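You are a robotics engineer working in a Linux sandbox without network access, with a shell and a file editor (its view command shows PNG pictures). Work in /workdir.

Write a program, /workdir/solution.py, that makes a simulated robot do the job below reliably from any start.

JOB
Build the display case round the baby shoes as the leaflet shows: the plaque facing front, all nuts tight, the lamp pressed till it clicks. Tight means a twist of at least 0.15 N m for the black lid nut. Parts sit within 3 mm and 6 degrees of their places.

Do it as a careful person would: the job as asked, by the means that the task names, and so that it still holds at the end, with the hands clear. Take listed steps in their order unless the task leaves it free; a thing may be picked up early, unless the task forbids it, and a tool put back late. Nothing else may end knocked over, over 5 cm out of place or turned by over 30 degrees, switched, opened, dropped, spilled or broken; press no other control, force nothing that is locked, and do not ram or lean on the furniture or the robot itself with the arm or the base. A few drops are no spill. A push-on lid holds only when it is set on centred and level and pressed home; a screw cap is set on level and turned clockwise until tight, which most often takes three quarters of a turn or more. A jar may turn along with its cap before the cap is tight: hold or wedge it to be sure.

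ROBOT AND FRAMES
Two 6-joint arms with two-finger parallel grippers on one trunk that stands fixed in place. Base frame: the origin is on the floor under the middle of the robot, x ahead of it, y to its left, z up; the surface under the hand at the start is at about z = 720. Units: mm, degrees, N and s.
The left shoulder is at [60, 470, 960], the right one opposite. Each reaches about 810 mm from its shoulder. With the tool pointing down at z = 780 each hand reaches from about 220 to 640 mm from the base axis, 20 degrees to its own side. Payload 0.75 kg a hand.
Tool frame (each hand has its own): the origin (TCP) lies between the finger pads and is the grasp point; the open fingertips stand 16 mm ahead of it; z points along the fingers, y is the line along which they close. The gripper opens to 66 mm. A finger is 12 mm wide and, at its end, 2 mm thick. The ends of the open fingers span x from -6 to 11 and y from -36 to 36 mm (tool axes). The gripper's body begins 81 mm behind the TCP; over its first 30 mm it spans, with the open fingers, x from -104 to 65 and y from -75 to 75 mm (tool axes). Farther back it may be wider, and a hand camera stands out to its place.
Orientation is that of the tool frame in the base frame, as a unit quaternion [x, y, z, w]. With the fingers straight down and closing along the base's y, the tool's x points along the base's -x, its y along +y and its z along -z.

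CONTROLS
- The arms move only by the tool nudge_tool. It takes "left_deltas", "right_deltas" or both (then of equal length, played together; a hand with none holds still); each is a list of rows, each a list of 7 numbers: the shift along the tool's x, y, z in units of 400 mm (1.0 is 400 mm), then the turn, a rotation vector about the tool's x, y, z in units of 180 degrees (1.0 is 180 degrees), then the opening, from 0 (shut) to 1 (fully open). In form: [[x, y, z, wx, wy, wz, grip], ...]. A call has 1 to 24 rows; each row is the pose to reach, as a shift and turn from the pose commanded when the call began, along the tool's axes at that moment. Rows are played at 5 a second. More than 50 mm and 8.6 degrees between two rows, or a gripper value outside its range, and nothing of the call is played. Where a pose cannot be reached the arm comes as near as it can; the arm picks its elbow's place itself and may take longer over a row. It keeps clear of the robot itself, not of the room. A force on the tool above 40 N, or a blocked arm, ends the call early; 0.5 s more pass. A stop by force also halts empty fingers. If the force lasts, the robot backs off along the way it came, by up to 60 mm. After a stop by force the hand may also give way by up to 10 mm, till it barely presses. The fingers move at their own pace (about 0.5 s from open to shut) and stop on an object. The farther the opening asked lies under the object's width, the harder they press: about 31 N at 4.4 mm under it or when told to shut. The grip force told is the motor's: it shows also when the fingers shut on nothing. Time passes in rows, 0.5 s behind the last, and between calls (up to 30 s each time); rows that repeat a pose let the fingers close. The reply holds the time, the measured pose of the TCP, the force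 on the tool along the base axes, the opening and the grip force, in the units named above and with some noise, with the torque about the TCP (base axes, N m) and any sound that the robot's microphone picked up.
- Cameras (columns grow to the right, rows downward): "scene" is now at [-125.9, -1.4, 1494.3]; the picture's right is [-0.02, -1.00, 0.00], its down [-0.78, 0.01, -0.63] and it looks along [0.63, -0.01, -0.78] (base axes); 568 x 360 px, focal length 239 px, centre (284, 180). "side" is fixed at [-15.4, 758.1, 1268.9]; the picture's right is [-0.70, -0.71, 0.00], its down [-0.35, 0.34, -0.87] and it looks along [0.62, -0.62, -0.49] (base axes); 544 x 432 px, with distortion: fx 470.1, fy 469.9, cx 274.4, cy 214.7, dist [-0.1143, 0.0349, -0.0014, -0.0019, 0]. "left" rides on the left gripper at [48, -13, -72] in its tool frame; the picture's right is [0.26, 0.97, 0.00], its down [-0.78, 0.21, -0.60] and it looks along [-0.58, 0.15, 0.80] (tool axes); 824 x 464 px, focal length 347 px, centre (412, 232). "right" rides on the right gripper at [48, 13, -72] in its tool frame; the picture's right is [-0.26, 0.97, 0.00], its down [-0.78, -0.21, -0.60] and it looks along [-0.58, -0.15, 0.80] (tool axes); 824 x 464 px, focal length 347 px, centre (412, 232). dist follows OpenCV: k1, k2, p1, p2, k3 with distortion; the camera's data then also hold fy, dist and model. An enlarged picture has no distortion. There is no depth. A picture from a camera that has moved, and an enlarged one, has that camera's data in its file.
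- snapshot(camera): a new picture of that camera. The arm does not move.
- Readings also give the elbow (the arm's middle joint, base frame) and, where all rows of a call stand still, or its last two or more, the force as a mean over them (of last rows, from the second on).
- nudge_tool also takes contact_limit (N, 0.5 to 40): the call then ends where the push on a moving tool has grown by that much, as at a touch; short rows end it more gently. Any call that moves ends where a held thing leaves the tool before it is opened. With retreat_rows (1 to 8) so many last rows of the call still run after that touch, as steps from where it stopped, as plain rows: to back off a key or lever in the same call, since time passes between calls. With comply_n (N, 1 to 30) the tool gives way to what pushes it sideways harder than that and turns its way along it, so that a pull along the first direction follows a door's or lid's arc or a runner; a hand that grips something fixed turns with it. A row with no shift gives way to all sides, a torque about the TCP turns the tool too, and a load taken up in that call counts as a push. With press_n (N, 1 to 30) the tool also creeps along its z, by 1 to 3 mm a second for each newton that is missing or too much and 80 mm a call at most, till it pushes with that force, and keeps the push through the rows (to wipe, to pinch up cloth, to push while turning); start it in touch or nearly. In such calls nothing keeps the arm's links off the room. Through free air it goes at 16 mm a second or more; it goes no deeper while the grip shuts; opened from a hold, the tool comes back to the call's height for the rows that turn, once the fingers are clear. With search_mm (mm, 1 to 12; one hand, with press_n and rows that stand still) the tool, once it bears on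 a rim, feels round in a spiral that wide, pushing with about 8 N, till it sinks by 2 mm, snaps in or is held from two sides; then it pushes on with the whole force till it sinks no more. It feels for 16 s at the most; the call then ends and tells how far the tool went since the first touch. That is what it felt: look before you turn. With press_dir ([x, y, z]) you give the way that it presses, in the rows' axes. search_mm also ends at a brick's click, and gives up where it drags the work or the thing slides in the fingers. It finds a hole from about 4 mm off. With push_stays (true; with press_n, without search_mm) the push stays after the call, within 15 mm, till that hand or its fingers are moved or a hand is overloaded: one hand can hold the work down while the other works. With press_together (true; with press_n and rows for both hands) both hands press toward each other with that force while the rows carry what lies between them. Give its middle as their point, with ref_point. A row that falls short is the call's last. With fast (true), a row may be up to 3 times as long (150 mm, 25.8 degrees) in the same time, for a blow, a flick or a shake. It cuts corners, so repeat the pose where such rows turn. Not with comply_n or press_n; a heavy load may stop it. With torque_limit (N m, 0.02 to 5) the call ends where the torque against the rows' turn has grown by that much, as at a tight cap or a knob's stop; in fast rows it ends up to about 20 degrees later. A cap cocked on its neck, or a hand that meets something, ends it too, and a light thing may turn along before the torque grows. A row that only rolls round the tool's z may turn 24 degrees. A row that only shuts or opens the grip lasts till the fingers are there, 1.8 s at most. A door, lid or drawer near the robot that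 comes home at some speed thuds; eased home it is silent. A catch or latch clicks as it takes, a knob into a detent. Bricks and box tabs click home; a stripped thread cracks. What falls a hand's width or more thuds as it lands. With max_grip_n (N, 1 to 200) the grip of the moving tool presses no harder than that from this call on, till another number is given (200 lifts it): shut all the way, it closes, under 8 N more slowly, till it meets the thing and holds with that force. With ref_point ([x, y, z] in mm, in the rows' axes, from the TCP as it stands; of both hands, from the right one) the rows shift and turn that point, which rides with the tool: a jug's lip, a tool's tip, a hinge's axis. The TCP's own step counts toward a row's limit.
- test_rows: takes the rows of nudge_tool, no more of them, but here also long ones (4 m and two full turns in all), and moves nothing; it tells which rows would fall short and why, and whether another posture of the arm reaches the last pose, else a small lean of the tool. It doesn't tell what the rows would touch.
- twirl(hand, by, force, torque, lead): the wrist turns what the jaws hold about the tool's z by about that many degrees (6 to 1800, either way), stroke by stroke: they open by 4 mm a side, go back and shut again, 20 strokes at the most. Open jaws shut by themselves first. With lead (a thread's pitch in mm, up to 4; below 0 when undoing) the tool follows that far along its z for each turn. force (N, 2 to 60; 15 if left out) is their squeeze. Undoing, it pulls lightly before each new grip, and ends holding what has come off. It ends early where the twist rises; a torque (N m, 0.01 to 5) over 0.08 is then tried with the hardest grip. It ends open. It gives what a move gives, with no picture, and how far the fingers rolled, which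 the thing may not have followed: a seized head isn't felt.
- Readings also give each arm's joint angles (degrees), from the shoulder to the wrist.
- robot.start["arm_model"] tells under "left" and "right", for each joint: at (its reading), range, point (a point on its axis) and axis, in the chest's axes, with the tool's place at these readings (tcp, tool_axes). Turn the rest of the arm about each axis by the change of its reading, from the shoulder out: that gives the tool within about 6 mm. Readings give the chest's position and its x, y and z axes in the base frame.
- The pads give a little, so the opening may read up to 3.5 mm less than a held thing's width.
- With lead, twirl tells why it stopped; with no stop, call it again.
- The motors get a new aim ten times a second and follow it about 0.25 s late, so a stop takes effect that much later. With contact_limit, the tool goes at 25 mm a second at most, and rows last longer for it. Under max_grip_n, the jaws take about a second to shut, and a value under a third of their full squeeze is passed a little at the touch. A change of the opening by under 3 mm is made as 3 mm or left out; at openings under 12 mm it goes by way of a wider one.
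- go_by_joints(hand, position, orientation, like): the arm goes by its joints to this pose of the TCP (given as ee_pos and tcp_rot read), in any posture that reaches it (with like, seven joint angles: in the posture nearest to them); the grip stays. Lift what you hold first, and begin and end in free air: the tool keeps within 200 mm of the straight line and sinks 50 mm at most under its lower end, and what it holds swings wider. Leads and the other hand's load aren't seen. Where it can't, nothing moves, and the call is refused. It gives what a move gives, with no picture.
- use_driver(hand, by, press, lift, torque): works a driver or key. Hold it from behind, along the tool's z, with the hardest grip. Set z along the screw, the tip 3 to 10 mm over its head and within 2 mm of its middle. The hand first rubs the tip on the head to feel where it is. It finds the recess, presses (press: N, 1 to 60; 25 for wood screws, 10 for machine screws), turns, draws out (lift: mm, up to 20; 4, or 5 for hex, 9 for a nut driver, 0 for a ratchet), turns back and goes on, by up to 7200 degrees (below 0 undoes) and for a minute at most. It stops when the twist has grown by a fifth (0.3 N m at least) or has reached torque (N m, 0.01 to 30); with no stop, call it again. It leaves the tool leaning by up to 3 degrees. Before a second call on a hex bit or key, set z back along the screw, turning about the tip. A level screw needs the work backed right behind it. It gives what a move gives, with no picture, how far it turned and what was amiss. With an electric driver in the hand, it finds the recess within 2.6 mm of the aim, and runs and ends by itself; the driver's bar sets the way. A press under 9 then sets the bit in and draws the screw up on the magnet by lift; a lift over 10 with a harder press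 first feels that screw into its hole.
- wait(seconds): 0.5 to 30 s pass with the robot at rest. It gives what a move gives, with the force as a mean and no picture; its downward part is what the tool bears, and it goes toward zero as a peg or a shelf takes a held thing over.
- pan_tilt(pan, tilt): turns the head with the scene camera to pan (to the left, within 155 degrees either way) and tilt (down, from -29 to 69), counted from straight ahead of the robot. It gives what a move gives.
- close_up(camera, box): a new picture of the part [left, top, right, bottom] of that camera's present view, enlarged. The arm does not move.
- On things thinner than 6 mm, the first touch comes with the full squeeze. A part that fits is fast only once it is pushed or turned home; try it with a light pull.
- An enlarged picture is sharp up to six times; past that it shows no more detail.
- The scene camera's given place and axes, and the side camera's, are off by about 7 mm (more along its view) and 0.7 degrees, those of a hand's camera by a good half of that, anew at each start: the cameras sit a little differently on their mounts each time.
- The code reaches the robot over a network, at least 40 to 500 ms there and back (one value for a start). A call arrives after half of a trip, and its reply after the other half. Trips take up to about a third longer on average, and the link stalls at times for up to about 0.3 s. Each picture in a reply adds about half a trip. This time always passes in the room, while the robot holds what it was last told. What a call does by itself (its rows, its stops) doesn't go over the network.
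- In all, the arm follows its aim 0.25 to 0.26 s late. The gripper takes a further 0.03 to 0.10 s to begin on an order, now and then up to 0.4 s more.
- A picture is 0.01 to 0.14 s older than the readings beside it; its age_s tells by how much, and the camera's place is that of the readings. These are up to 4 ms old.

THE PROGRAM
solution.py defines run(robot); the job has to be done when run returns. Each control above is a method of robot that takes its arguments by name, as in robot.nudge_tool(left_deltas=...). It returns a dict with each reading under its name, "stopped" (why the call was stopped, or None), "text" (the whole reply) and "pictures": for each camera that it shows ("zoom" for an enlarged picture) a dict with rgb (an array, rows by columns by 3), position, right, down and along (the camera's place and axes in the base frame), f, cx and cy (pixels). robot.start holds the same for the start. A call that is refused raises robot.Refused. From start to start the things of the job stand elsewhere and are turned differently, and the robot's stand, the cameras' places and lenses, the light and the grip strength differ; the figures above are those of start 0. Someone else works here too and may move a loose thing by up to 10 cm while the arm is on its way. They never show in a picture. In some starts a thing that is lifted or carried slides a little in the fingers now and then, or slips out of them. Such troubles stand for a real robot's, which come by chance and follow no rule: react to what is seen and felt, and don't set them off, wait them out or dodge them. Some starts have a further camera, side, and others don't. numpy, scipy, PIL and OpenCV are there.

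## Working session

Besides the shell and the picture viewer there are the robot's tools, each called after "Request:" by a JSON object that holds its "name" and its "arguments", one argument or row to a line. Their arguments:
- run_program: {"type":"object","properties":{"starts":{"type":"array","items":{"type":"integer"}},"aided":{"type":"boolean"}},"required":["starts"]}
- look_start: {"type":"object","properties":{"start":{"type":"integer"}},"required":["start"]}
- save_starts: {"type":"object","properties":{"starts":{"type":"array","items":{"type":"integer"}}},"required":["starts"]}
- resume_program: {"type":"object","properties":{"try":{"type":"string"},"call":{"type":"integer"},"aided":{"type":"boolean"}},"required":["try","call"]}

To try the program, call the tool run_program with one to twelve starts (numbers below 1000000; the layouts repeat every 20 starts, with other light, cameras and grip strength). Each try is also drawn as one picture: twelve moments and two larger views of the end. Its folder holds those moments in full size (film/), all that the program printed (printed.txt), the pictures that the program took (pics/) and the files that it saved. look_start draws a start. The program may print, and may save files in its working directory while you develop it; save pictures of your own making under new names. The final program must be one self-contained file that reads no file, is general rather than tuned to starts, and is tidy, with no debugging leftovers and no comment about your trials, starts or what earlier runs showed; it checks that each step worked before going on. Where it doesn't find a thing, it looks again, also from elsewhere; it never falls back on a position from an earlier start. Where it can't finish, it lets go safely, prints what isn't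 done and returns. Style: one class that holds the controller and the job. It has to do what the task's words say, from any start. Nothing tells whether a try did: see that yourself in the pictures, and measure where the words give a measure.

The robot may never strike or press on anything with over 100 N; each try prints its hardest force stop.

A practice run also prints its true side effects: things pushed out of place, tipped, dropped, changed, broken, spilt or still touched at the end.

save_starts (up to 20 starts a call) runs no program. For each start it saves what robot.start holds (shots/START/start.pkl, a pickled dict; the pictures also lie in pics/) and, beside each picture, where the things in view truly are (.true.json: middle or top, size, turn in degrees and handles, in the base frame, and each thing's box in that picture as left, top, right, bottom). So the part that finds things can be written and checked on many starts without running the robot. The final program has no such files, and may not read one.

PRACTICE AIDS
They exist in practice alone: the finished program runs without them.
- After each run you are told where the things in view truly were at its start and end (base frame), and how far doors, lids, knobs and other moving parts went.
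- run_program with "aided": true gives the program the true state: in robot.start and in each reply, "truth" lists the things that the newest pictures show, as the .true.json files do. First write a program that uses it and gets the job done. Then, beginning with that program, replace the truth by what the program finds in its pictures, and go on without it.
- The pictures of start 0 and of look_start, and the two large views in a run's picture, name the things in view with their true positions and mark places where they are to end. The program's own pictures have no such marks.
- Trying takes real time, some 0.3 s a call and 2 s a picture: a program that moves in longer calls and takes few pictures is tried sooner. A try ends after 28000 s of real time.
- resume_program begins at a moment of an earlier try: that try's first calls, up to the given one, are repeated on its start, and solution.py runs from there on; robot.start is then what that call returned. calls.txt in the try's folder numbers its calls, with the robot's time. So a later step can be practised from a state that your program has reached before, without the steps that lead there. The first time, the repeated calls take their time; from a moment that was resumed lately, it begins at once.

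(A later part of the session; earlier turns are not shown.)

Request:
{"name": "run_program", "arguments": {
  "starts": [387,388,389,390,391,392,393,394,395,396,397,400]
}}

```text
start 387: the program ran to its end; ended at 1688 s after 1145 calls; force stops 0; side effects: none; picture: runs/036_start387/film.png
truly, at the start (base frame, mm): baby shoe middle [353.0, -185.0, 754.0], turned -90.0 degrees; baby shoe middle [275.0, -185.0, 754.0], turned -90.0 degrees; cedar cube middle [290.0, -386.0, 736.0], turned 158.0 degrees; brass plaque middle [348.0, -315.0, 746.0], turned -90.0 degrees; grooved corner post middle [495.0, 140.0, 771.0], turned -90.0 degrees; grooved corner post middle [495.0, 80.0, 771.0], turned -90.0 degrees; grooved corner post middle [495.0, 20.0, 771.0], turned -90.0 degrees; grooved corner post middle [495.0, -40.0, 771.0], turned -90.0 degrees; green back panel middle [518.0, -220.0, 768.0], turned -90.0 degrees; long clear pane middle [483.0, -220.0, 768.0], turned -90.0 degrees; short clear pane middle [448.0, -220.0, 768.0], turned -90.0 degrees; short clear pane middle [413.0, -220.0, 768.0], turned -90.0 degrees; clear case lid middle [428.0, 330.0, 751.0], turned -90.0 degrees; black lid nut middle [288.0, 454.0, 736.0], turned 76.0 degrees; black lid nut middle [278.0, 389.0, 736.0], turned -90.0 degrees; black lid nut middle [276.0, 349.0, 736.0], turned 57.0 degrees
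truly, at the end (base frame, mm): baby shoe middle [315.0, 76.0, 772.0], turned -91.0 degrees; baby shoe middle [379.0, 76.0, 772.0], turned -91.0 degrees; cedar cube middle [374.0, -22.0, 756.0], turned -91.0 degrees; brass plaque middle [310.0, -21.0, 760.0], turned -91.0 degrees; grooved corner post middle [418.0, 154.0, 788.0], turned -91.0 degrees; grooved corner post middle [275.0, -55.0, 788.0], turned 179.0 degrees; grooved corner post middle [278.0, 155.0, 788.0], turned 90.0 degrees; grooved corner post middle [415.0, -57.0, 788.0], turned 179.0 degrees; green back panel middle [417.0, 49.0, 790.0], turned 89.0 degrees; long clear pane middle [277.0, 51.0, 790.0], turned -91.0 degrees; short clear pane middle [345.0, -56.0, 790.0], turned 179.0 degrees; short clear pane middle [347.0, 155.0, 790.0], turned 179.0 degrees; clear case lid middle [347.0, 50.0, 837.0], turned -91.0 degrees; black lid nut middle [278.0, 155.0, 839.0], turned -5.0 degrees; black lid nut middle [275.0, -55.0, 839.0], turned -39.0 degrees; black lid nut middle [415.0, -57.0, 839.0], turned 167.0 degrees
Setback: the plaque does not sit in its place.
Setback: the nut is not where it was.
The display case is built.

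start 388: the program ran to its end; ended at 2563 s after 1602 calls; force stops 0; side effects: none; picture: runs/036_start388/film.png
truly, at the start (base frame, mm): baby shoe middle [453.0, -235.0, 754.0], turned -90.0 degrees; baby shoe middle [375.0, -235.0, 754.0], turned -90.0 degrees; cedar cube middle [365.0, -439.0, 732.0], turned -27.0 degrees; brass plaque middle [448.0, -365.0, 746.0], turned -90.0 degrees; grooved corner post middle [595.0, 90.0, 771.0], turned -90.0 degrees; grooved corner post middle [595.0, 30.0, 771.0], turned -90.0 degrees; grooved corner post middle [595.0, -30.0, 771.0], turned -90.0 degrees; grooved corner post middle [595.0, -90.0, 771.0], turned -90.0 degrees; green back panel middle [618.0, -270.0, 768.0], turned -90.0 degrees; long clear pane middle [583.0, -270.0, 768.0], turned -90.0 degrees; short clear pane middle [548.0, -270.0, 768.0], turned -90.0 degrees; short clear pane middle [513.0, -270.0, 768.0], turned -90.0 degrees; clear case lid middle [528.0, 280.0, 751.0], turned -90.0 degrees; black lid nut middle [378.0, 392.0, 736.0], turned -90.0 degrees; black lid nut middle [378.0, 339.0, 736.0], turned -90.0 degrees; black lid nut middle [378.0, 286.0, 736.0], turned -90.0 degrees
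truly, at the end (base frame, mm): baby shoe middle [416.0, 27.0, 772.0], turned -91.0 degrees; baby shoe middle [479.0, 25.0, 772.0], turned -91.0 degrees; cedar cube middle [474.0, -72.0, 756.0], turned -91.0 degrees; brass plaque middle [410.0, -71.0, 760.0], turned -91.0 degrees; grooved corner post middle [519.0, 103.0, 788.0], turned 179.0 degrees; grooved corner post middle [376.0, -105.0, 788.0], turned 179.0 degrees; grooved corner post middle [379.0, 105.0, 788.0], turned -1.0 degrees; grooved corner post middle [515.0, -107.0, 788.0], turned -2.0 degrees; green back panel middle [517.0, -2.0, 790.0], turned -91.0 degrees; long clear pane middle [377.0, 0.0, 790.0], turned -91.0 degrees; short clear pane middle [446.0, -105.0, 790.0], turned 179.0 degrees; short clear pane middle [449.0, 104.0, 790.0], turned -1.0 degrees; clear case lid middle [447.0, -1.0, 837.0], turned -91.0 degrees; black lid nut middle [375.0, -105.0, 839.0], turned 30.0 degrees; black lid nut middle [378.0, 105.0, 839.0], turned -138.0 degrees; black lid nut middle [518.0, 103.0, 839.0], turned 87.0 degrees
Setback: the shoe slipped out of the fingers.
Setback: the shoe does not sit in its place.
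Setback: the lid does not go in.
Setback: the lid does not go in.
The display case is built.

start 389: the program ran to its end; ended at 1613 s after 1111 calls; force stops 0; side effects: none; picture: runs/036_start389/film.png
truly, at the start (base frame, mm): baby shoe middle [353.0, -235.0, 754.0], turned -90.0 degrees; baby shoe middle [275.0, -235.0, 754.0], turned -90.0 degrees; cedar cube middle [448.0, -407.0, 742.0], turned -135.0 degrees; brass plaque middle [348.0, -365.0, 746.0], turned -90.0 degrees; grooved corner post middle [495.0, 90.0, 771.0], turned -90.0 degrees; grooved corner post middle [495.0, 30.0, 771.0], turned -90.0 degrees; grooved corner post middle [495.0, -30.0, 771.0], turned -90.0 degrees; grooved corner post middle [495.0, -90.0, 771.0], turned -90.0 degrees; green back panel middle [518.0, -270.0, 768.0], turned -90.0 degrees; long clear pane middle [483.0, -270.0, 768.0], turned -90.0 degrees; short clear pane middle [448.0, -270.0, 768.0], turned -90.0 degrees; short clear pane middle [413.0, -270.0, 768.0], turned -90.0 degrees; clear case lid middle [428.0, 280.0, 751.0], turned -90.0 degrees; black lid nut middle [278.0, 392.0, 736.0], turned -90.0 degrees; black lid nut middle [278.0, 339.0, 736.0], turned -90.0 degrees; black lid nut middle [280.0, 299.0, 736.0], turned -177.0 degrees
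truly, at the end (base frame, mm): baby shoe middle [316.0, 26.0, 772.0], turned -90.0 degrees; baby shoe middle [379.0, 25.0, 772.0], turned -90.0 degrees; cedar cube middle [375.0, -71.0, 756.0], turned -90.0 degrees; brass plaque middle [311.0, -71.0, 760.0], turned -91.0 degrees; grooved corner post middle [418.0, 105.0, 788.0], turned 90.0 degrees; grooved corner post middle [278.0, 106.0, 788.0], turned 90.0 degrees; grooved corner post middle [277.0, -105.0, 788.0], turned 90.0 degrees; grooved corner post middle [417.0, -105.0, 788.0], turned 90.0 degrees; green back panel middle [418.0, 0.0, 790.0], turned 90.0 degrees; long clear pane middle [278.0, 1.0, 790.0], turned -90.0 degrees; short clear pane middle [348.0, -104.0, 790.0], turned 180.0 degrees; short clear pane middle [349.0, 105.0, 790.0], turned 180.0 degrees; clear case lid middle [348.0, 1.0, 837.0], turned -90.0 degrees; black lid nut middle [417.0, -105.0, 839.0], turned -5.0 degrees; black lid nut middle [277.0, -105.0, 839.0], turned -10.0 degrees; black lid nut middle [278.0, 105.0, 839.0], turned 126.0 degrees
Setback: the nut is not where it was.
The display case is built.

start 390: the program ran to its end; ended at 580 s after 536 calls; force stops 0; side effects: none; picture: runs/036_start390/film.png
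truly, at the start (base frame, mm): baby shoe middle [403.0, -185.0, 754.0], turned -90.0 degrees; baby shoe middle [325.0, -185.0, 754.0], turned -90.0 degrees; cedar cube middle [464.0, -97.0, 742.0], turned -174.0 degrees; brass plaque middle [398.0, -315.0, 746.0], turned -90.0 degrees; grooved corner post middle [545.0, 140.0, 771.0], turned -90.0 degrees; grooved corner post middle [545.0, 80.0, 771.0], turned -90.0 degrees; grooved corner post middle [545.0, 20.0, 771.0], turned -90.0 degrees; grooved corner post middle [545.0, -40.0, 771.0], turned -90.0 degrees; green back panel middle [568.0, -220.0, 768.0], turned -90.0 degrees; long clear pane middle [533.0, -220.0, 768.0], turned -90.0 degrees; short clear pane middle [498.0, -220.0, 768.0], turned -90.0 degrees; short clear pane middle [463.0, -220.0, 768.0], turned -90.0 degrees; clear case lid middle [478.0, 330.0, 751.0], turned -90.0 degrees; black lid nut middle [346.0, 428.0, 736.0], turned -22.0 degrees; black lid nut middle [328.0, 389.0, 736.0], turned -90.0 degrees; black lid nut middle [330.0, 346.0, 736.0], turned -11.0 degrees
truly, at the end (base frame, mm): baby shoe middle [365.0, 76.0, 772.0], turned -90.0 degrees; baby shoe middle [431.0, 76.0, 772.0], turned -89.0 degrees; cedar cube middle [426.0, -21.0, 756.0], turned 90.0 degrees; brass plaque middle [362.0, -21.0, 760.0], turned -90.0 degrees; grooved corner post middle [468.0, -55.0, 788.0], turned -88.0 degrees; grooved corner post middle [468.0, 155.0, 788.0], turned 0.0 degrees; grooved corner post middle [327.0, 155.0, 788.0], turned 0.0 degrees; grooved corner post middle [328.0, -55.0, 788.0], turned -90.0 degrees; green back panel middle [520.0, -234.0, 781.0], turned -90.0 degrees; long clear pane middle [535.0, -220.0,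 768.0], turned -90.0 degrees; short clear pane middle [496.0, -220.0, 768.0], turned -90.0 degrees; short clear pane middle [463.0, -220.0, 768.0], turned -90.0 degrees; clear case lid middle [478.0, 330.0, 751.0], turned -90.0 degrees; black lid nut middle [346.0, 428.0, 736.0], turned -22.0 degrees; black lid nut middle [328.0, 389.0, 736.0], turned -90.0 degrees; black lid nut middle [330.0, 346.0, 736.0], turned -11.0 degrees
Setback: the shoe does not sit in its place.
Setback: the green panel does not go in.
Setback: the green panel slipped out of the fingers.
Setback: no green panel is found within reach.
Setback: no green panel is found within reach.
Setback: the green panel is not where it was.
Setback: no green panel is found within reach.
Setback: no green panel is found within reach.
Setback: no green panel is found within reach.
Giving up: no green panel is found within reach.
Not done: green panel, short pane, short pane, long pane, lid, nut, nut, nut, nut, lamp.

start 391: the program ran to its end; ended at 1515 s after 1091 calls; force stops 0; side effects: none; picture: runs/036_start391/film.png
truly, at the start (base frame, mm): baby shoe middle [403.0, -235.0, 754.0], turned -90.0 degrees; baby shoe middle [325.0, -235.0, 754.0], turned -90.0 degrees; cedar cube middle [421.0, -451.0, 732.0], turned 123.0 degrees; brass plaque middle [398.0, -365.0, 746.0], turned -90.0 degrees; grooved corner post middle [545.0, 90.0, 771.0], turned -90.0 degrees; grooved corner post middle [545.0, 30.0, 771.0], turned -90.0 degrees; grooved corner post middle [545.0, -30.0, 771.0], turned -90.0 degrees; grooved corner post middle [545.0, -90.0, 771.0], turned -90.0 degrees; green back panel middle [568.0, -270.0, 768.0], turned -90.0 degrees; long clear pane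 middle [533.0, -270.0, 768.0], turned -90.0 degrees; short clear pane middle [498.0, -270.0, 768.0], turned -90.0 degrees; short clear pane middle [463.0, -270.0, 768.0], turned -90.0 degrees; clear case lid middle [478.0, 280.0, 751.0], turned -90.0 degrees; black lid nut middle [328.0, 392.0, 736.0], turned -90.0 degrees; black lid nut middle [319.0, 329.0, 736.0], turned -155.0 degrees; black lid nut middle [328.0, 286.0, 736.0], turned -90.0 degrees
truly, at the end (base frame, mm): baby shoe middle [361.0, 28.0, 772.0], turned -90.0 degrees; baby shoe middle [425.0, 30.0, 772.0], turned -89.0 degrees; cedar cube middle [423.0, -68.0, 756.0], turned -140.0 degrees; brass plaque middle [359.0, -68.0, 760.0], turned -90.0 degrees; grooved corner post middle [463.0, 109.0, 788.0], turned -179.0 degrees; grooved corner post middle [326.0, -103.0, 788.0], turned -179.0 degrees; grooved corner post middle [323.0, 107.0, 788.0], turned 1.0 degrees; grooved corner post middle [466.0, -101.0, 788.0], turned 1.0 degrees; green back panel middle [464.0, 4.0, 790.0], turned -89.0 degrees; long clear pane middle [324.0, 2.0, 790.0], turned -89.0 degrees; short clear pane middle [397.0, -101.0, 790.0], turned -179.0 degrees; short clear pane middle [394.0, 108.0, 790.0], turned -179.0 degrees; clear case lid middle [394.0, 4.0, 837.0], turned -89.0 degrees; black lid nut middle [466.0, -101.0, 839.0], turned 22.0 degrees; black lid nut middle [326.0, -103.0, 839.0], turned -28.0 degrees; black lid nut middle [323.0, 107.0, 839.0], turned -146.0 degrees
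The display case is built.

start 392: the program ran to its end; ended at 1818 s after 1153 calls; force stops 0; side effects: none; picture: runs/036_start392/film.png
truly, at the start (base frame, mm): baby shoe middle [453.0, -135.0, 754.0], turned -90.0 degrees; baby shoe middle [375.0, -135.0, 754.0], turned -90.0 degrees; cedar cube middle [407.0, -296.0, 742.0], turned 34.0 degrees; brass plaque middle [448.0, -265.0, 746.0], turned -90.0 degrees; grooved corner post middle [595.0, 190.0, 771.0], turned -90.0 degrees; grooved corner post middle [595.0, 130.0, 771.0], turned -90.0 degrees; grooved corner post middle [595.0, 70.0, 771.0], turned -90.0 degrees; grooved corner post middle [595.0, 10.0, 771.0], turned -90.0 degrees; green back panel middle [618.0, -170.0, 768.0], turned -90.0 degrees; long clear pane middle [583.0, -170.0, 768.0], turned -90.0 degrees; short clear pane middle [548.0, -170.0, 768.0], turned -90.0 degrees; short clear pane middle [513.0, -170.0, 768.0], turned -90.0 degrees; clear case lid middle [528.0, 380.0, 751.0], turned -90.0 degrees; black lid nut middle [378.0, 492.0, 736.0], turned -90.0 degrees; black lid nut middle [394.0, 453.0, 736.0], turned -144.0 degrees; black lid nut middle [378.0, 386.0, 736.0], turned -90.0 degrees
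truly, at the end (base frame, mm): baby shoe middle [416.0, 126.0, 772.0], turned -91.0 degrees; baby shoe middle [481.0, 127.0, 772.0], turned -90.0 degrees; cedar cube middle [475.0, 29.0, 756.0], turned 90.0 degrees; brass plaque middle [412.0, 29.0, 760.0], turned -90.0 degrees; grooved corner post middle [518.0, -5.0, 788.0], turned -90.0 degrees; grooved corner post middle [518.0, 205.0, 788.0], turned -180.0 degrees; grooved corner post middle [378.0, -5.0, 788.0], turned -91.0 degrees; grooved corner post middle [377.0, 205.0, 788.0], turned 0.0 degrees; green back panel middle [518.0, 100.0, 790.0], turned -90.0 degrees; long clear pane middle [378.0, 101.0, 790.0], turned -90.0 degrees; short clear pane middle [449.0, -4.0, 790.0], turned -180.0 degrees; short clear pane middle [448.0, 205.0, 790.0], turned 180.0 degrees; clear case lid middle [447.0, 100.0, 837.0], turned -90.0 degrees; black lid nut middle [378.0, 205.0, 839.0], turned 177.0 degrees; black lid nut middle [378.0, -5.0, 839.0], turned 154.0 degrees; black lid nut middle [518.0, -5.0, 839.0], turned 44.0 degrees
The display case is built.

start 393: the program ran to its end; ended at 1705 s after 1078 calls; force stops 0; side effects: none; picture: runs/036_start393/film.png
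truly, at the start (base frame, mm): baby shoe middle [403.0, -285.0, 754.0], turned -90.0 degrees; baby shoe middle [325.0, -285.0, 754.0], turned -90.0 degrees; cedar cube middle [313.0, -444.0, 742.0], turned 100.0 degrees; brass plaque middle [398.0, -415.0, 746.0], turned -90.0 degrees; grooved corner post middle [545.0, 40.0, 771.0], turned -90.0 degrees; grooved corner post middle [545.0, -20.0, 771.0], turned -90.0 degrees; grooved corner post middle [545.0, -80.0, 771.0], turned -90.0 degrees; grooved corner post middle [545.0, -140.0, 771.0], turned -90.0 degrees; green back panel middle [568.0, -320.0, 768.0], turned -90.0 degrees; long clear pane middle [533.0, -320.0, 768.0], turned -90.0 degrees; short clear pane middle [498.0, -320.0, 768.0], turned -90.0 degrees; short clear pane middle [463.0, -320.0, 768.0], turned -90.0 degrees; clear case lid middle [478.0, 230.0, 751.0], turned -90.0 degrees; black lid nut middle [328.0, 342.0, 736.0], turned -90.0 degrees; black lid nut middle [328.0, 289.0, 736.0], turned -90.0 degrees; black lid nut middle [311.0, 237.0, 736.0], turned -135.0 degrees
truly, at the end (base frame, mm): baby shoe middle [365.0, -24.0, 772.0], turned -91.0 degrees; baby shoe middle [431.0, -24.0, 772.0], turned -91.0 degrees; cedar cube middle [424.0, -122.0, 756.0], turned 180.0 degrees; brass plaque middle [360.0, -121.0, 760.0], turned -91.0 degrees; grooved corner post middle [469.0, 54.0, 788.0], turned -89.0 degrees; grooved corner post middle [329.0, 55.0, 788.0], turned -90.0 degrees; grooved corner post middle [326.0, -154.0, 788.0], turned 179.0 degrees; grooved corner post middle [466.0, -156.0, 788.0], turned 88.0 degrees; green back panel middle [468.0, -51.0, 790.0], turned 89.0 degrees; long clear pane middle [328.0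, -49.0, 790.0], turned -91.0 degrees; short clear pane middle [396.0, -155.0, 790.0], turned 179.0 degrees; short clear pane middle [398.0, 54.0, 790.0], turned 179.0 degrees; clear case lid middle [397.0, -51.0, 837.0], turned 89.0 degrees; black lid nut middle [466.0, -156.0, 839.0], turned -163.0 degrees; black lid nut middle [468.0, 53.0, 839.0], turned 0.0 degrees; black lid nut middle [326.0, -155.0, 839.0], turned 2.0 degrees
The display case is built.

start 394: the program ran to its end; ended at 1864 s after 1071 calls; force stops 0; side effects: none; picture: runs/036_start394/film.png
truly, at the start (base frame, mm): baby shoe middle [403.0, -335.0, 754.0], turned -90.0 degrees; baby shoe middle [325.0, -335.0, 754.0], turned -90.0 degrees; cedar cube middle [361.0, -462.0, 742.0], turned 31.0 degrees; brass plaque middle [398.0, -465.0, 746.0], turned -90.0 degrees; grooved corner post middle [545.0, -10.0, 771.0], turned -90.0 degrees; grooved corner post middle [545.0, -70.0, 771.0], turned -90.0 degrees; grooved corner post middle [545.0, -130.0, 771.0], turned -90.0 degrees; grooved corner post middle [545.0, -190.0, 771.0], turned -90.0 degrees; green back panel middle [568.0, -370.0, 768.0], turned -90.0 degrees; long clear pane middle [533.0, -370.0, 768.0], turned -90.0 degrees; short clear pane middle [498.0, -370.0, 768.0], turned -90.0 degrees; short clear pane middle [463.0, -370.0, 768.0], turned -90.0 degrees; clear case lid middle [478.0, 180.0, 751.0], turned -90.0 degrees; black lid nut middle [328.0, 292.0, 736.0], turned -90.0 degrees; black lid nut middle [328.0, 239.0, 736.0], turned -90.0 degrees; black lid nut middle [328.0, 186.0, 736.0], turned -90.0 degrees
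truly, at the end (base frame, mm): baby shoe middle [365.0, -73.0, 772.0], turned -91.0 degrees; baby shoe middle [430.0, -74.0, 772.0], turned -91.0 degrees; cedar cube middle [423.0, -173.0, 756.0], turned -1.0 degrees; brass plaque middle [359.0, -171.0, 760.0], turned -91.0 degrees; grooved corner post middle [328.0, 5.0, 788.0], turned -92.0 degrees; grooved corner post middle [324.0, -205.0, 788.0], turned 179.0 degrees; grooved corner post middle [468.0, 2.0, 788.0], turned -91.0 degrees; grooved corner post middle [464.0, -207.0, 788.0], turned -91.0 degrees; green back panel middle [466.0, -102.0, 790.0], turned -91.0 degrees; long clear pane middle [326.0, -100.0, 790.0], turned -91.0 degrees; short clear pane middle [395.0, -206.0, 790.0], turned 179.0 degrees; short clear pane middle [398.0, 4.0, 790.0], turned 179.0 degrees; clear case lid middle [395.0, -101.0, 837.0], turned -91.0 degrees; black lid nut middle [324.0, -204.0, 839.0], turned -85.0 degrees; black lid nut middle [469.0, 2.0, 839.0], turned 18.0 degrees; black lid nut middle [329.0, 5.0, 839.0], turned -133.0 degrees
The display case is built.

start 395: the program ran to its end; ended at 1741 s after 1105 calls; force stops 0; side effects: none; picture: runs/036_start395/film.png
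truly, at the start (base frame, mm): baby shoe middle [403.0, -235.0, 754.0], turned -90.0 degrees; baby shoe middle [325.0, -235.0, 754.0], turned -90.0 degrees; cedar cube middle [365.0, -339.0, 742.0], turned 3.0 degrees; brass plaque middle [398.0, -365.0, 746.0], turned -90.0 degrees; grooved corner post middle [545.0, 90.0, 771.0], turned -90.0 degrees; grooved corner post middle [545.0, 30.0, 771.0], turned -90.0 degrees; grooved corner post middle [545.0, -30.0, 771.0], turned -90.0 degrees; grooved corner post middle [545.0, -90.0, 771.0], turned -90.0 degrees; green back panel middle [568.0, -270.0, 768.0], turned -90.0 degrees; long clear pane middle [533.0, -270.0, 768.0], turned -90.0 degrees; short clear pane middle [498.0, -270.0, 768.0], turned -90.0 degrees; short clear pane middle [463.0, -270.0, 768.0], turned -90.0 degrees; clear case lid middle [478.0, 280.0, 751.0], turned -90.0 degrees; black lid nut middle [328.0, 392.0, 736.0], turned -90.0 degrees; black lid nut middle [328.0, 339.0, 736.0], turned -90.0 degrees; black lid nut middle [328.0, 286.0, 736.0], turned -90.0 degrees
truly, at the end (base frame, mm): baby shoe middle [364.0, 28.0, 772.0], turned -90.0 degrees; baby shoe middle [429.0, 28.0, 772.0], turned -91.0 degrees; cedar cube middle [424.0, -70.0, 756.0], turned 90.0 degrees; brass plaque middle [360.0, -70.0, 760.0], turned -91.0 degrees; grooved corner post middle [467.0, 105.0, 788.0], turned 180.0 degrees; grooved corner post middle [327.0, 106.0, 788.0], turned -2.0 degrees; grooved corner post middle [325.0, -104.0, 788.0], turned 180.0 degrees; grooved corner post middle [465.0, -105.0, 788.0], turned 0.0 degrees; green back panel middle [466.0, 0.0, 790.0], turned -90.0 degrees; long clear pane middle [326.0, 0.0, 790.0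], turned -90.0 degrees; short clear pane middle [395.0, -105.0, 790.0], turned 180.0 degrees; short clear pane middle [398.0, 105.0, 790.0], turned 180.0 degrees; clear case lid middle [397.0, 0.0, 837.0], turned -90.0 degrees; black lid nut middle [326.0, -104.0, 839.0], turned 20.0 degrees; black lid nut middle [466.0, -105.0, 839.0], turned -9.0 degrees; black lid nut middle [327.0, 106.0, 839.0], turned -148.0 degrees
Setback: the shoe does not sit in its place.
The display case is built.

start 396: the program ran to its end; ended at 1960 s after 1096 calls; force stops 0; side effects: none; picture: runs/036_start396/film.png
truly, at the start (base frame, mm): baby shoe middle [403.0, -335.0, 754.0], turned -90.0 degrees; baby shoe middle [325.0, -335.0, 754.0], turned -90.0 degrees; cedar cube middle [329.0, -506.0, 742.0], turned 45.0 degrees; brass plaque middle [398.0, -465.0, 746.0], turned -90.0 degrees; grooved corner post middle [545.0, -10.0, 771.0], turned -90.0 degrees; grooved corner post middle [545.0, -70.0, 771.0], turned -90.0 degrees; grooved corner post middle [545.0, -130.0, 771.0], turned -90.0 degrees; grooved corner post middle [545.0, -190.0, 771.0], turned -90.0 degrees; green back panel middle [568.0, -370.0, 768.0], turned -90.0 degrees; long clear pane middle [533.0, -370.0, 768.0], turned -90.0 degrees; short clear pane middle [498.0, -370.0, 768.0], turned -90.0 degrees; short clear pane middle [463.0, -370.0, 768.0], turned -90.0 degrees; clear case lid middle [478.0, 180.0, 751.0], turned -90.0 degrees; black lid nut middle [328.0, 292.0, 736.0], turned -90.0 degrees; black lid nut middle [328.0, 239.0, 736.0], turned -90.0 degrees; black lid nut middle [328.0, 186.0, 736.0], turned -90.0 degrees
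truly, at the end (base frame, mm): baby shoe middle [364.0, -74.0, 772.0], turned -91.0 degrees; baby shoe middle [428.0, -76.0, 772.0], turned -91.0 degrees; cedar cube middle [424.0, -171.0, 756.0], turned 179.0 degrees; brass plaque middle [360.0, -170.0, 760.0], turned -91.0 degrees; grooved corner post middle [329.0, 6.0, 788.0], turned -90.0 degrees; grooved corner post middle [325.0, -204.0, 788.0], turned 179.0 degrees; grooved corner post middle [469.0, 4.0, 788.0], turned -92.0 degrees; grooved corner post middle [465.0, -206.0, 788.0], turned -90.0 degrees; green back panel middle [467.0, -100.0, 790.0], turned -91.0 degrees; long clear pane middle [328.0, -98.0, 790.0], turned -91.0 degrees; short clear pane middle [396.0, -205.0, 790.0], turned 179.0 degrees; short clear pane middle [399.0, 5.0, 790.0], turned -1.0 degrees; clear case lid middle [398.0, -100.0, 837.0], turned -91.0 degrees; black lid nut middle [469.0, 4.0, 839.0], turned 18.0 degrees; black lid nut middle [329.0, 6.0, 839.0], turned -133.0 degrees; black lid nut middle [326.0, -204.0, 839.0], turned 31.0 degrees
Setback: the post slipped out of the fingers.
The display case is built.

start 397: the program ran to its end; ended at 1472 s after 1096 calls; force stops 0; side effects: none; picture: runs/036_start397/film.png
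truly, at the start (base frame, mm): baby shoe middle [353.0, -235.0, 754.0], turned -90.0 degrees; baby shoe middle [275.0, -235.0, 754.0], turned -90.0 degrees; cedar cube middle [468.0, -130.0, 742.0], turned -86.0 degrees; brass plaque middle [348.0, -365.0, 746.0], turned -90.0 degrees; grooved corner post middle [495.0, 90.0, 771.0], turned -90.0 degrees; grooved corner post middle [495.0, 30.0, 771.0], turned -90.0 degrees; grooved corner post middle [495.0, -30.0, 771.0], turned -90.0 degrees; grooved corner post middle [495.0, -90.0, 771.0], turned -90.0 degrees; green back panel middle [518.0, -270.0, 768.0], turned -90.0 degrees; long clear pane middle [483.0, -270.0, 768.0], turned -90.0 degrees; short clear pane middle [448.0, -270.0, 768.0], turned -90.0 degrees; short clear pane middle [413.0, -270.0, 768.0], turned -90.0 degrees; clear case lid middle [428.0, 280.0, 751.0], turned -90.0 degrees; black lid nut middle [278.0, 392.0, 736.0], turned -90.0 degrees; black lid nut middle [278.0, 339.0, 736.0], turned -90.0 degrees; black lid nut middle [278.0, 286.0, 736.0], turned -90.0 degrees
truly, at the end (base frame, mm): baby shoe middle [314.0, 26.0, 772.0], turned -90.0 degrees; baby shoe middle [380.0, 27.0, 772.0], turned -90.0 degrees; cedar cube middle [373.0, -70.0, 756.0], turned 90.0 degrees; brass plaque middle [310.0, -71.0, 760.0], turned -91.0 degrees; grooved corner post middle [417.0, 105.0, 788.0], turned 180.0 degrees; grooved corner post middle [277.0, 105.0, 788.0], turned 88.0 degrees; grooved corner post middle [276.0, -105.0, 788.0], turned 180.0 degrees; grooved corner post middle [416.0, -105.0, 788.0], turned 89.0 degrees; green back panel middle [417.0, 0.0, 790.0], turned 90.0 degrees; long clear pane middle [276.0, 0.0, 790.0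], turned -90.0 degrees; short clear pane middle [346.0, -105.0, 790.0], turned 180.0 degrees; short clear pane middle [347.0, 105.0, 790.0], turned -180.0 degrees; clear case lid middle [347.0, 0.0, 837.0], turned -90.0 degrees; black lid nut middle [275.0, -104.0, 839.0], turned 27.0 degrees; black lid nut middle [277.0, 106.0, 839.0], turned -95.0 degrees; black lid nut middle [415.0, -105.0, 839.0], turned 13.0 degrees
Setback: the nut is not where it was.
The display case is built.

start 400: the program ran to its end; ended at 1663 s after 1251 calls; force stops 0; side effects: none; picture: runs/036_start400/film.png
truly, at the start (base frame, mm): baby shoe middle [503.0, -135.0, 754.0], turned -90.0 degrees; baby shoe middle [425.0, -135.0, 754.0], turned -90.0 degrees; cedar cube middle [548.0, -289.0, 742.0], turned 58.0 degrees; brass plaque middle [498.0, -265.0, 746.0], turned -90.0 degrees; grooved corner post middle [645.0, 190.0, 771.0], turned -90.0 degrees; grooved corner post middle [645.0, 130.0, 771.0], turned -90.0 degrees; grooved corner post middle [645.0, 70.0, 771.0], turned -90.0 degrees; grooved corner post middle [645.0, 10.0, 771.0], turned -90.0 degrees; green back panel middle [668.0, -170.0, 768.0], turned -90.0 degrees; long clear pane middle [633.0, -170.0, 768.0], turned -90.0 degrees; short clear pane middle [598.0, -170.0, 768.0], turned -90.0 degrees; short clear pane middle [563.0, -170.0, 768.0], turned -90.0 degrees; clear case lid middle [578.0, 380.0, 751.0], turned -90.0 degrees; black lid nut middle [428.0, 492.0, 736.0], turned -90.0 degrees; black lid nut middle [428.0, 439.0, 736.0], turned -90.0 degrees; black lid nut middle [428.0, 386.0, 736.0], turned -90.0 degrees
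truly, at the end (base frame, mm): baby shoe middle [463.0, 127.0, 772.0], turned -90.0 degrees; baby shoe middle [527.0, 127.0, 772.0], turned -90.0 degrees; cedar cube middle [524.0, 30.0, 756.0], turned 0.0 degrees; brass plaque middle [459.0, 29.0, 760.0], turned -90.0 degrees; grooved corner post middle [565.0, 206.0, 788.0], turned -180.0 degrees; grooved corner post middle [425.0, -4.0, 788.0], turned -90.0 degrees; grooved corner post middle [566.0, -4.0, 788.0], turned -90.0 degrees; grooved corner post middle [425.0, 206.0, 788.0], turned 1.0 degrees; green back panel middle [566.0, 101.0, 790.0], turned -90.0 degrees; long clear pane middle [426.0, 101.0, 790.0], turned -90.0 degrees; short clear pane middle [496.0, -5.0, 790.0], turned -180.0 degrees; short clear pane middle [496.0, 206.0, 790.0], turned 0.0 degrees; clear case lid middle [495.0, 101.0, 837.0], turned -90.0 degrees; black lid nut middle [425.0, -4.0, 839.0], turned -35.0 degrees; black lid nut middle [425.0, 206.0, 839.0], turned -163.0 degrees; black lid nut middle [565.0, -4.0, 839.0], turned 47.0 degrees
Setback: the shoe is not where it was.
The display case is built.
```

```bash
cd /workdir; awk '{printf "%s:%s:%s ", $1,$2,substr($4,1,5)}' runs/036_start390/calls.txt | fold -w 220 | tail -22; ls runs/036_start390/pics/*.png | xargs -n1 basename | tr '\n' ' ' | sed 's/.png//g' | fold -w 220 | tail -9; cat dev/sheet.py
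```

```text
6:313.9:nudge 247:314.7:nudge 248:316.2:nudge 249:317.6:nudge 250:319.1:nudge 251:320.5:nudge 252:322.0:nudge 253:323.4:nudge 254:324.9:nudge 255:326.1:nudge 256:326.3:close 257:326.6:snaps 258:327.6:nudge 259:328.4:nudg
e 260:329.9:nudge 261:330.9:nudge 262:332.0:nudge 263:333.2:nudge 264:334.7:nudge 265:335.9:nudge 266:336.1:close 267:336.4:snaps 268:340.2:nudge 269:345.1:nudge 270:346.8:nudge 271:346.9:snaps 272:348.9:nudge 273:349.0:
snaps 274:350.4:nudge 275:351.4:nudge 276:352.7:nudge 277:354.4:nudge 278:354.5:snaps 279:358.1:nudge 280:358.2:close 281:358.5:snaps 282:359.9:nudge 283:360.0:close 284:360.3:snaps 285:361.2:nudge 286:362.2:nudge 287:36
3.7:nudge 288:364.5:nudge 289:365.4:nudge 290:366.8:nudge 291:367.7:nudge 292:368.5:nudge 293:370.1:nudge 294:371.5:nudge 295:373.0:nudge 296:374.4:nudge 297:375.9:nudge 298:377.5:nudge 299:378.9:nudge 300:380.0:nudge 30
1:380.1:close 302:380.4:snaps 303:381.4:nudge 304:382.2:nudge 305:383.7:nudge 306:384.8:nudge 307:385.8:nudge 308:387.1:nudge 309:388.5:nudge 310:389.8:nudge 311:389.9:close 312:390.2:snaps 313:395.2:nudge 314:397.5:nudg
e 315:402.4:nudge 316:404.0:nudge 317:404.2:snaps 318:406.0:nudge 319:406.1:snaps 320:407.7:nudge 321:408.7:nudge 322:410.0:nudge 323:411.6:nudge 324:411.8:snaps 325:416.0:nudge 326:416.1:close 327:416.4:snaps 328:418.0:
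nudge 329:418.2:close 330:418.4:snaps 331:419.4:nudge 332:420.3:nudge 333:421.7:nudge 334:423.2:nudge 335:424.6:nudge 336:426.1:nudge 337:427.7:nudge 338:429.1:nudge 339:430.6:nudge 340:431.6:nudge 341:431.8:close 342:43
2.1:snaps 343:433.1:nudge 344:433.9:nudge 345:435.4:nudge 346:436.4:nudge 347:437.5:nudge 348:438.7:nudge 349:440.2:nudge 350:441.4:nudge 351:441.6:close 352:441.9:snaps 353:446.7:nudge 354:450.3:nudge 355:450.5:snaps 35
6:452.2:nudge 357:452.4:snaps 358:453.8:nudge 359:454.8:nudge 360:456.1:nudge 361:457.7:nudge 362:457.9:snaps 363:461.7:nudge 364:461.8:close 365:462.2:snaps 366:466.2:nudge 367:466.3:snaps 368:468.0:nudge 369:468.1:clos
e 370:468.4:close 371:468.7:snaps 372:470.1:nudge 373:470.2:close 374:470.6:close 375:470.9:snaps 376:471.8:nudge 377:472.7:nudge 378:474.1:nudge 379:474.3:close 380:474.6:close 381:474.9:snaps 382:475.9:nudge 383:476.7:
nudge 384:478.0:nudge 385:478.1:close 386:478.5:close 387:478.8:snaps 388:480.3:nudge 389:480.5:close 390:480.9:close 391:481.1:snaps 392:482.5:nudge 393:482.7:close 394:483.0:close 395:483.3:snaps 396:484.9:nudge 397:48
5.9:nudge 398:486.1:close 399:486.4:close 400:486.7:snaps 401:487.7:nudge 402:488.6:nudge 403:490.1:nudge 404:490.3:close 405:490.6:close 406:490.9:snaps 407:491.9:nudge 408:492.7:nudge 409:493.9:nudge 410:494.1:close 41
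1:494.5:close 412:494.8:snaps 413:496.3:nudge 414:496.5:close 415:496.8:close 416:497.1:snaps 417:498.5:nudge 418:498.6:close 419:499.0:close 420:499.3:snaps 421:500.9:nudge 422:501.9:nudge 423:502.1:close 424:502.4:clos
e 425:502.7:snaps 426:503.7:nudge 427:504.6:nudge 428:506.0:nudge 429:506.2:close 430:506.6:close 431:506.9:snaps 432:507.8:nudge 433:508.7:nudge 434:509.9:nudge 435:510.1:close 436:510.4:close 437:510.7:snaps 438:512.3:
nudge 439:512.5:close 440:512.9:close 441:513.1:snaps 442:514.5:nudge 443:514.7:close 444:515.0:close 445:515.3:snaps 446:516.9:nudge 447:518.0:nudge 448:518.1:close 449:518.5:close 450:518.8:snaps 451:519.8:nudge 452:52
0.6:nudge 453:522.1:nudge 454:522.2:close 455:522.6:close 456:522.9:snaps 457:523.9:nudge 458:524.7:nudge 459:526.2:nudge 460:526.3:close 461:526.7:close 462:527.0:snaps 463:528.5:nudge 464:528.7:close 465:529.0:close 46
6:529.4:snaps 467:530.7:nudge 468:530.9:close 469:531.2:close 470:531.5:snaps 471:533.3:nudge 472:534.8:nudge 473:538.6:nudge 474:538.8:close 475:542.4:nudge 476:543.8:nudge 477:544.0:close 478:545.0:go_by 479:548.7:nudg
e 480:548.8:close 481:549.1:snaps 482:549.3:close 483:549.6:close 484:549.8:close 485:550.0:close 486:550.3:close 487:550.5:close 488:552.6:close 489:552.9:close 490:553.2:snaps 491:553.4:close 492:553.6:close 493:553.9:
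close 494:554.1:close 495:554.3:close 496:554.6:close 497:556.5:close 498:556.8:close 499:557.0:snaps 500:557.3:close 501:557.5:close 502:557.7:close 503:558.0:close 504:558.2:close 505:558.4:close 506:564.1:nudge 507:56
4.2:snaps 508:565.8:nudge 509:566.0:close 510:570.0:nudge 511:570.1:close 512:570.4:snaps 513:570.6:close 514:570.9:close 515:571.1:close 516:571.3:close 517:571.6:close 518:571.8:close 519:573.6:close 520:573.9:close 52
1:574.1:snaps 522:574.4:close 523:574.6:close 524:574.8:close 525:575.1:close 526:575.3:close 527:575.5:close 528:577.5:close 529:577.8:close 530:578.1:snaps 531:578.3:close 532:578.6:close 533:578.8:close 534:579.0:clos
e 535:579.3:close 536:579.5:close m 142_right 152_zoom 153_right 155_right 157_right 163_right 167_zoom 168_right 170_zoom 171_right 184_zoom 185_right 187_right 190_right 195_right 197_zoom 198_right 200_zoom 201_right 215_zoom 216_right 219_left 221_le
ft 227_left 229_zoom 230_left 232_zoom 233_left 245_zoom 246_left 256_zoom 257_left 260_left 263_left 268_left 270_zoom 271_left 273_zoom 274_left 289_zoom 290_left 300_zoom 301_left 305_right 308_right 313_right 315_zoo
m 316_right 318_zoom 319_right 337_zoom 338_right 348_zoom 349_right 354_left 356_left 362_left 364_zoom 365_left 367_zoom 368_left 380_zoom 381_left 390_zoom 391_left 394_right 396_right 402_right 404_zoom 405_right 407
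_left 409_zoom 410_zoom 411_right 413_zoom 414_zoom 415_right 419_zoom 420_zoom 421_right 426_zoom 427_zoom 428_right 430_zoom 431_zoom 432_right 434_zoom 435_zoom 436_right 439_zoom 440_zoom 441_right 445_zoom 446_zoom 
447_right 451_zoom 452_zoom 453_right 455_zoom 456_zoom 457_right 459_zoom 460_zoom 461_right 464_zoom 465_zoom 466_right 471_zoom 472_zoom 473_right 477_zoom 478_zoom 479_right 481_zoom 482_zoom 483_right 485_zoom 486_z
oom 487_right 490_zoom 491_zoom 492_right 496_zoom 497_zoom 498_right 502_zoom 503_zoom 504_right 506_zoom 507_zoom 508_right 511_zoom 512_zoom 513_right 517_zoom 520_zoom 523_zoom 524_scene 525_zoom 526_zoom 527_zoom 52
8_zoom 529_zoom 530_zoom 531_zoom 532_zoom 533_scene 534_zoom 535_zoom 536_zoom 537_zoom 538_zoom 539_zoom 540_zoom 541_zoom 542_scene 543_zoom 544_zoom 545_zoom 546_zoom 547_zoom 548_zoom 550_right 552_zoom 554_zoom 555
_scene 556_zoom 557_zoom 558_zoom 559_zoom 560_zoom 561_zoom 562_zoom 563_zoom 564_scene 565_zoom 566_zoom 567_zoom 568_zoom 569_zoom 570_zoom 571_zoom 572_zoom 573_scene 574_zoom 575_zoom 576_zoom 577_zoom 578_zoom 579_
zoom """python3 dev/sheet.py out.jpg run_dir n1 n2 ... [-c cols] [-s scale] [-r] (raw pics)"""
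import sys,cv2,numpy as np,glob,os
a=sys.argv[1:]; cols=2; sc=1.0; raw=False; crop=None
if '-c' in a: i=a.index('-c'); cols=int(a[i+1]); del a[i:i+2]
if '-s' in a: i=a.index('-s'); sc=float(a[i+1]); del a[i:i+2]
if '-x' in a: i=a.index('-x'); crop=list(map(int,a[i+1].split(','))); del a[i:i+2]
if '-r' in a: raw=True; a.remove('-r')
out=a[0]; d=None; ims=[]
for t in a[1:]:
    if not t.isdigit(): d=glob.glob(t+'*')[0] if not os.path.isdir(t) else t; continue
    f=f'{d}/ov/{int(t):04d}.jpg'
    if raw or not os.path.exists(f): f=sorted(glob.glob(f'{d}/pics/{int(t):03d}_*.png')+glob.glob(f'{d}/pics/{int(t):04d}_*.png'))[0]
    im=cv2.imread(f)
    if crop: im=im[crop[1]:crop[3],crop[0]:crop[2]]
    im=cv2.resize(im,None,fx=sc,fy=sc,interpolation=cv2.INTER_CUBIC); cv2.putText(im,d[-3:]+':'+t,(4,im.shape[0]-8),0,.6,(0,255,255),2); ims.append(im)
h=max(i.shape[0] for i in ims); w=max(i.shape[1] for i in ims)
ims=[np.pad(i,((0,h-i.shape[0]),(0,w-i.shape[1]),(0,0))) for i in ims]
while len(ims)%cols: ims.append(np.zeros_like(ims[0]))
cv2.imwrite(out,np.vstack([np.hstack(ims[i:i+cols]) for i in range(0,len(ims),cols)]),[1,90])
```

View /workdir/runs/036_start390/film.png

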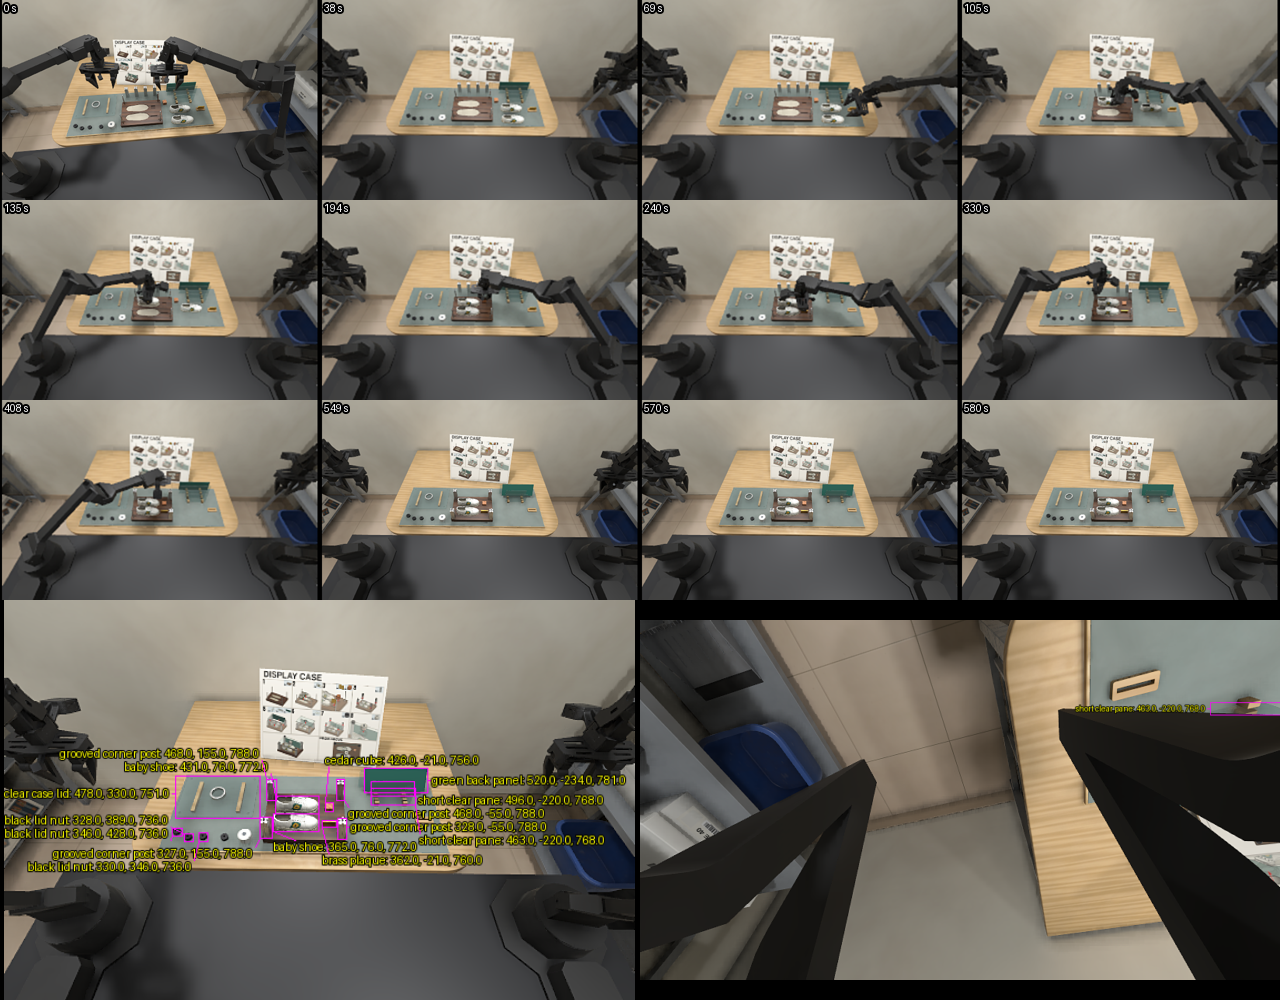

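```bash
cd /workdir && python3 dev/sheet.py /tmp/a.jpg runs/036_start390 413 419 426 430 434 439 445 451 455 502 506 511 -c 3 -r -s 0.75; python3 dev/sheet.py /tmp/b.jpg runs/036_start390 414 420 427 431 435 440 512 517 520 523 -c 3 -r -s 1; python3 dev/sheet.py /tmp/c.jpg runs/036_start390 402 415 428 436 513 550 -c 2 -r -s 0.9
```

```text
(no output)
```

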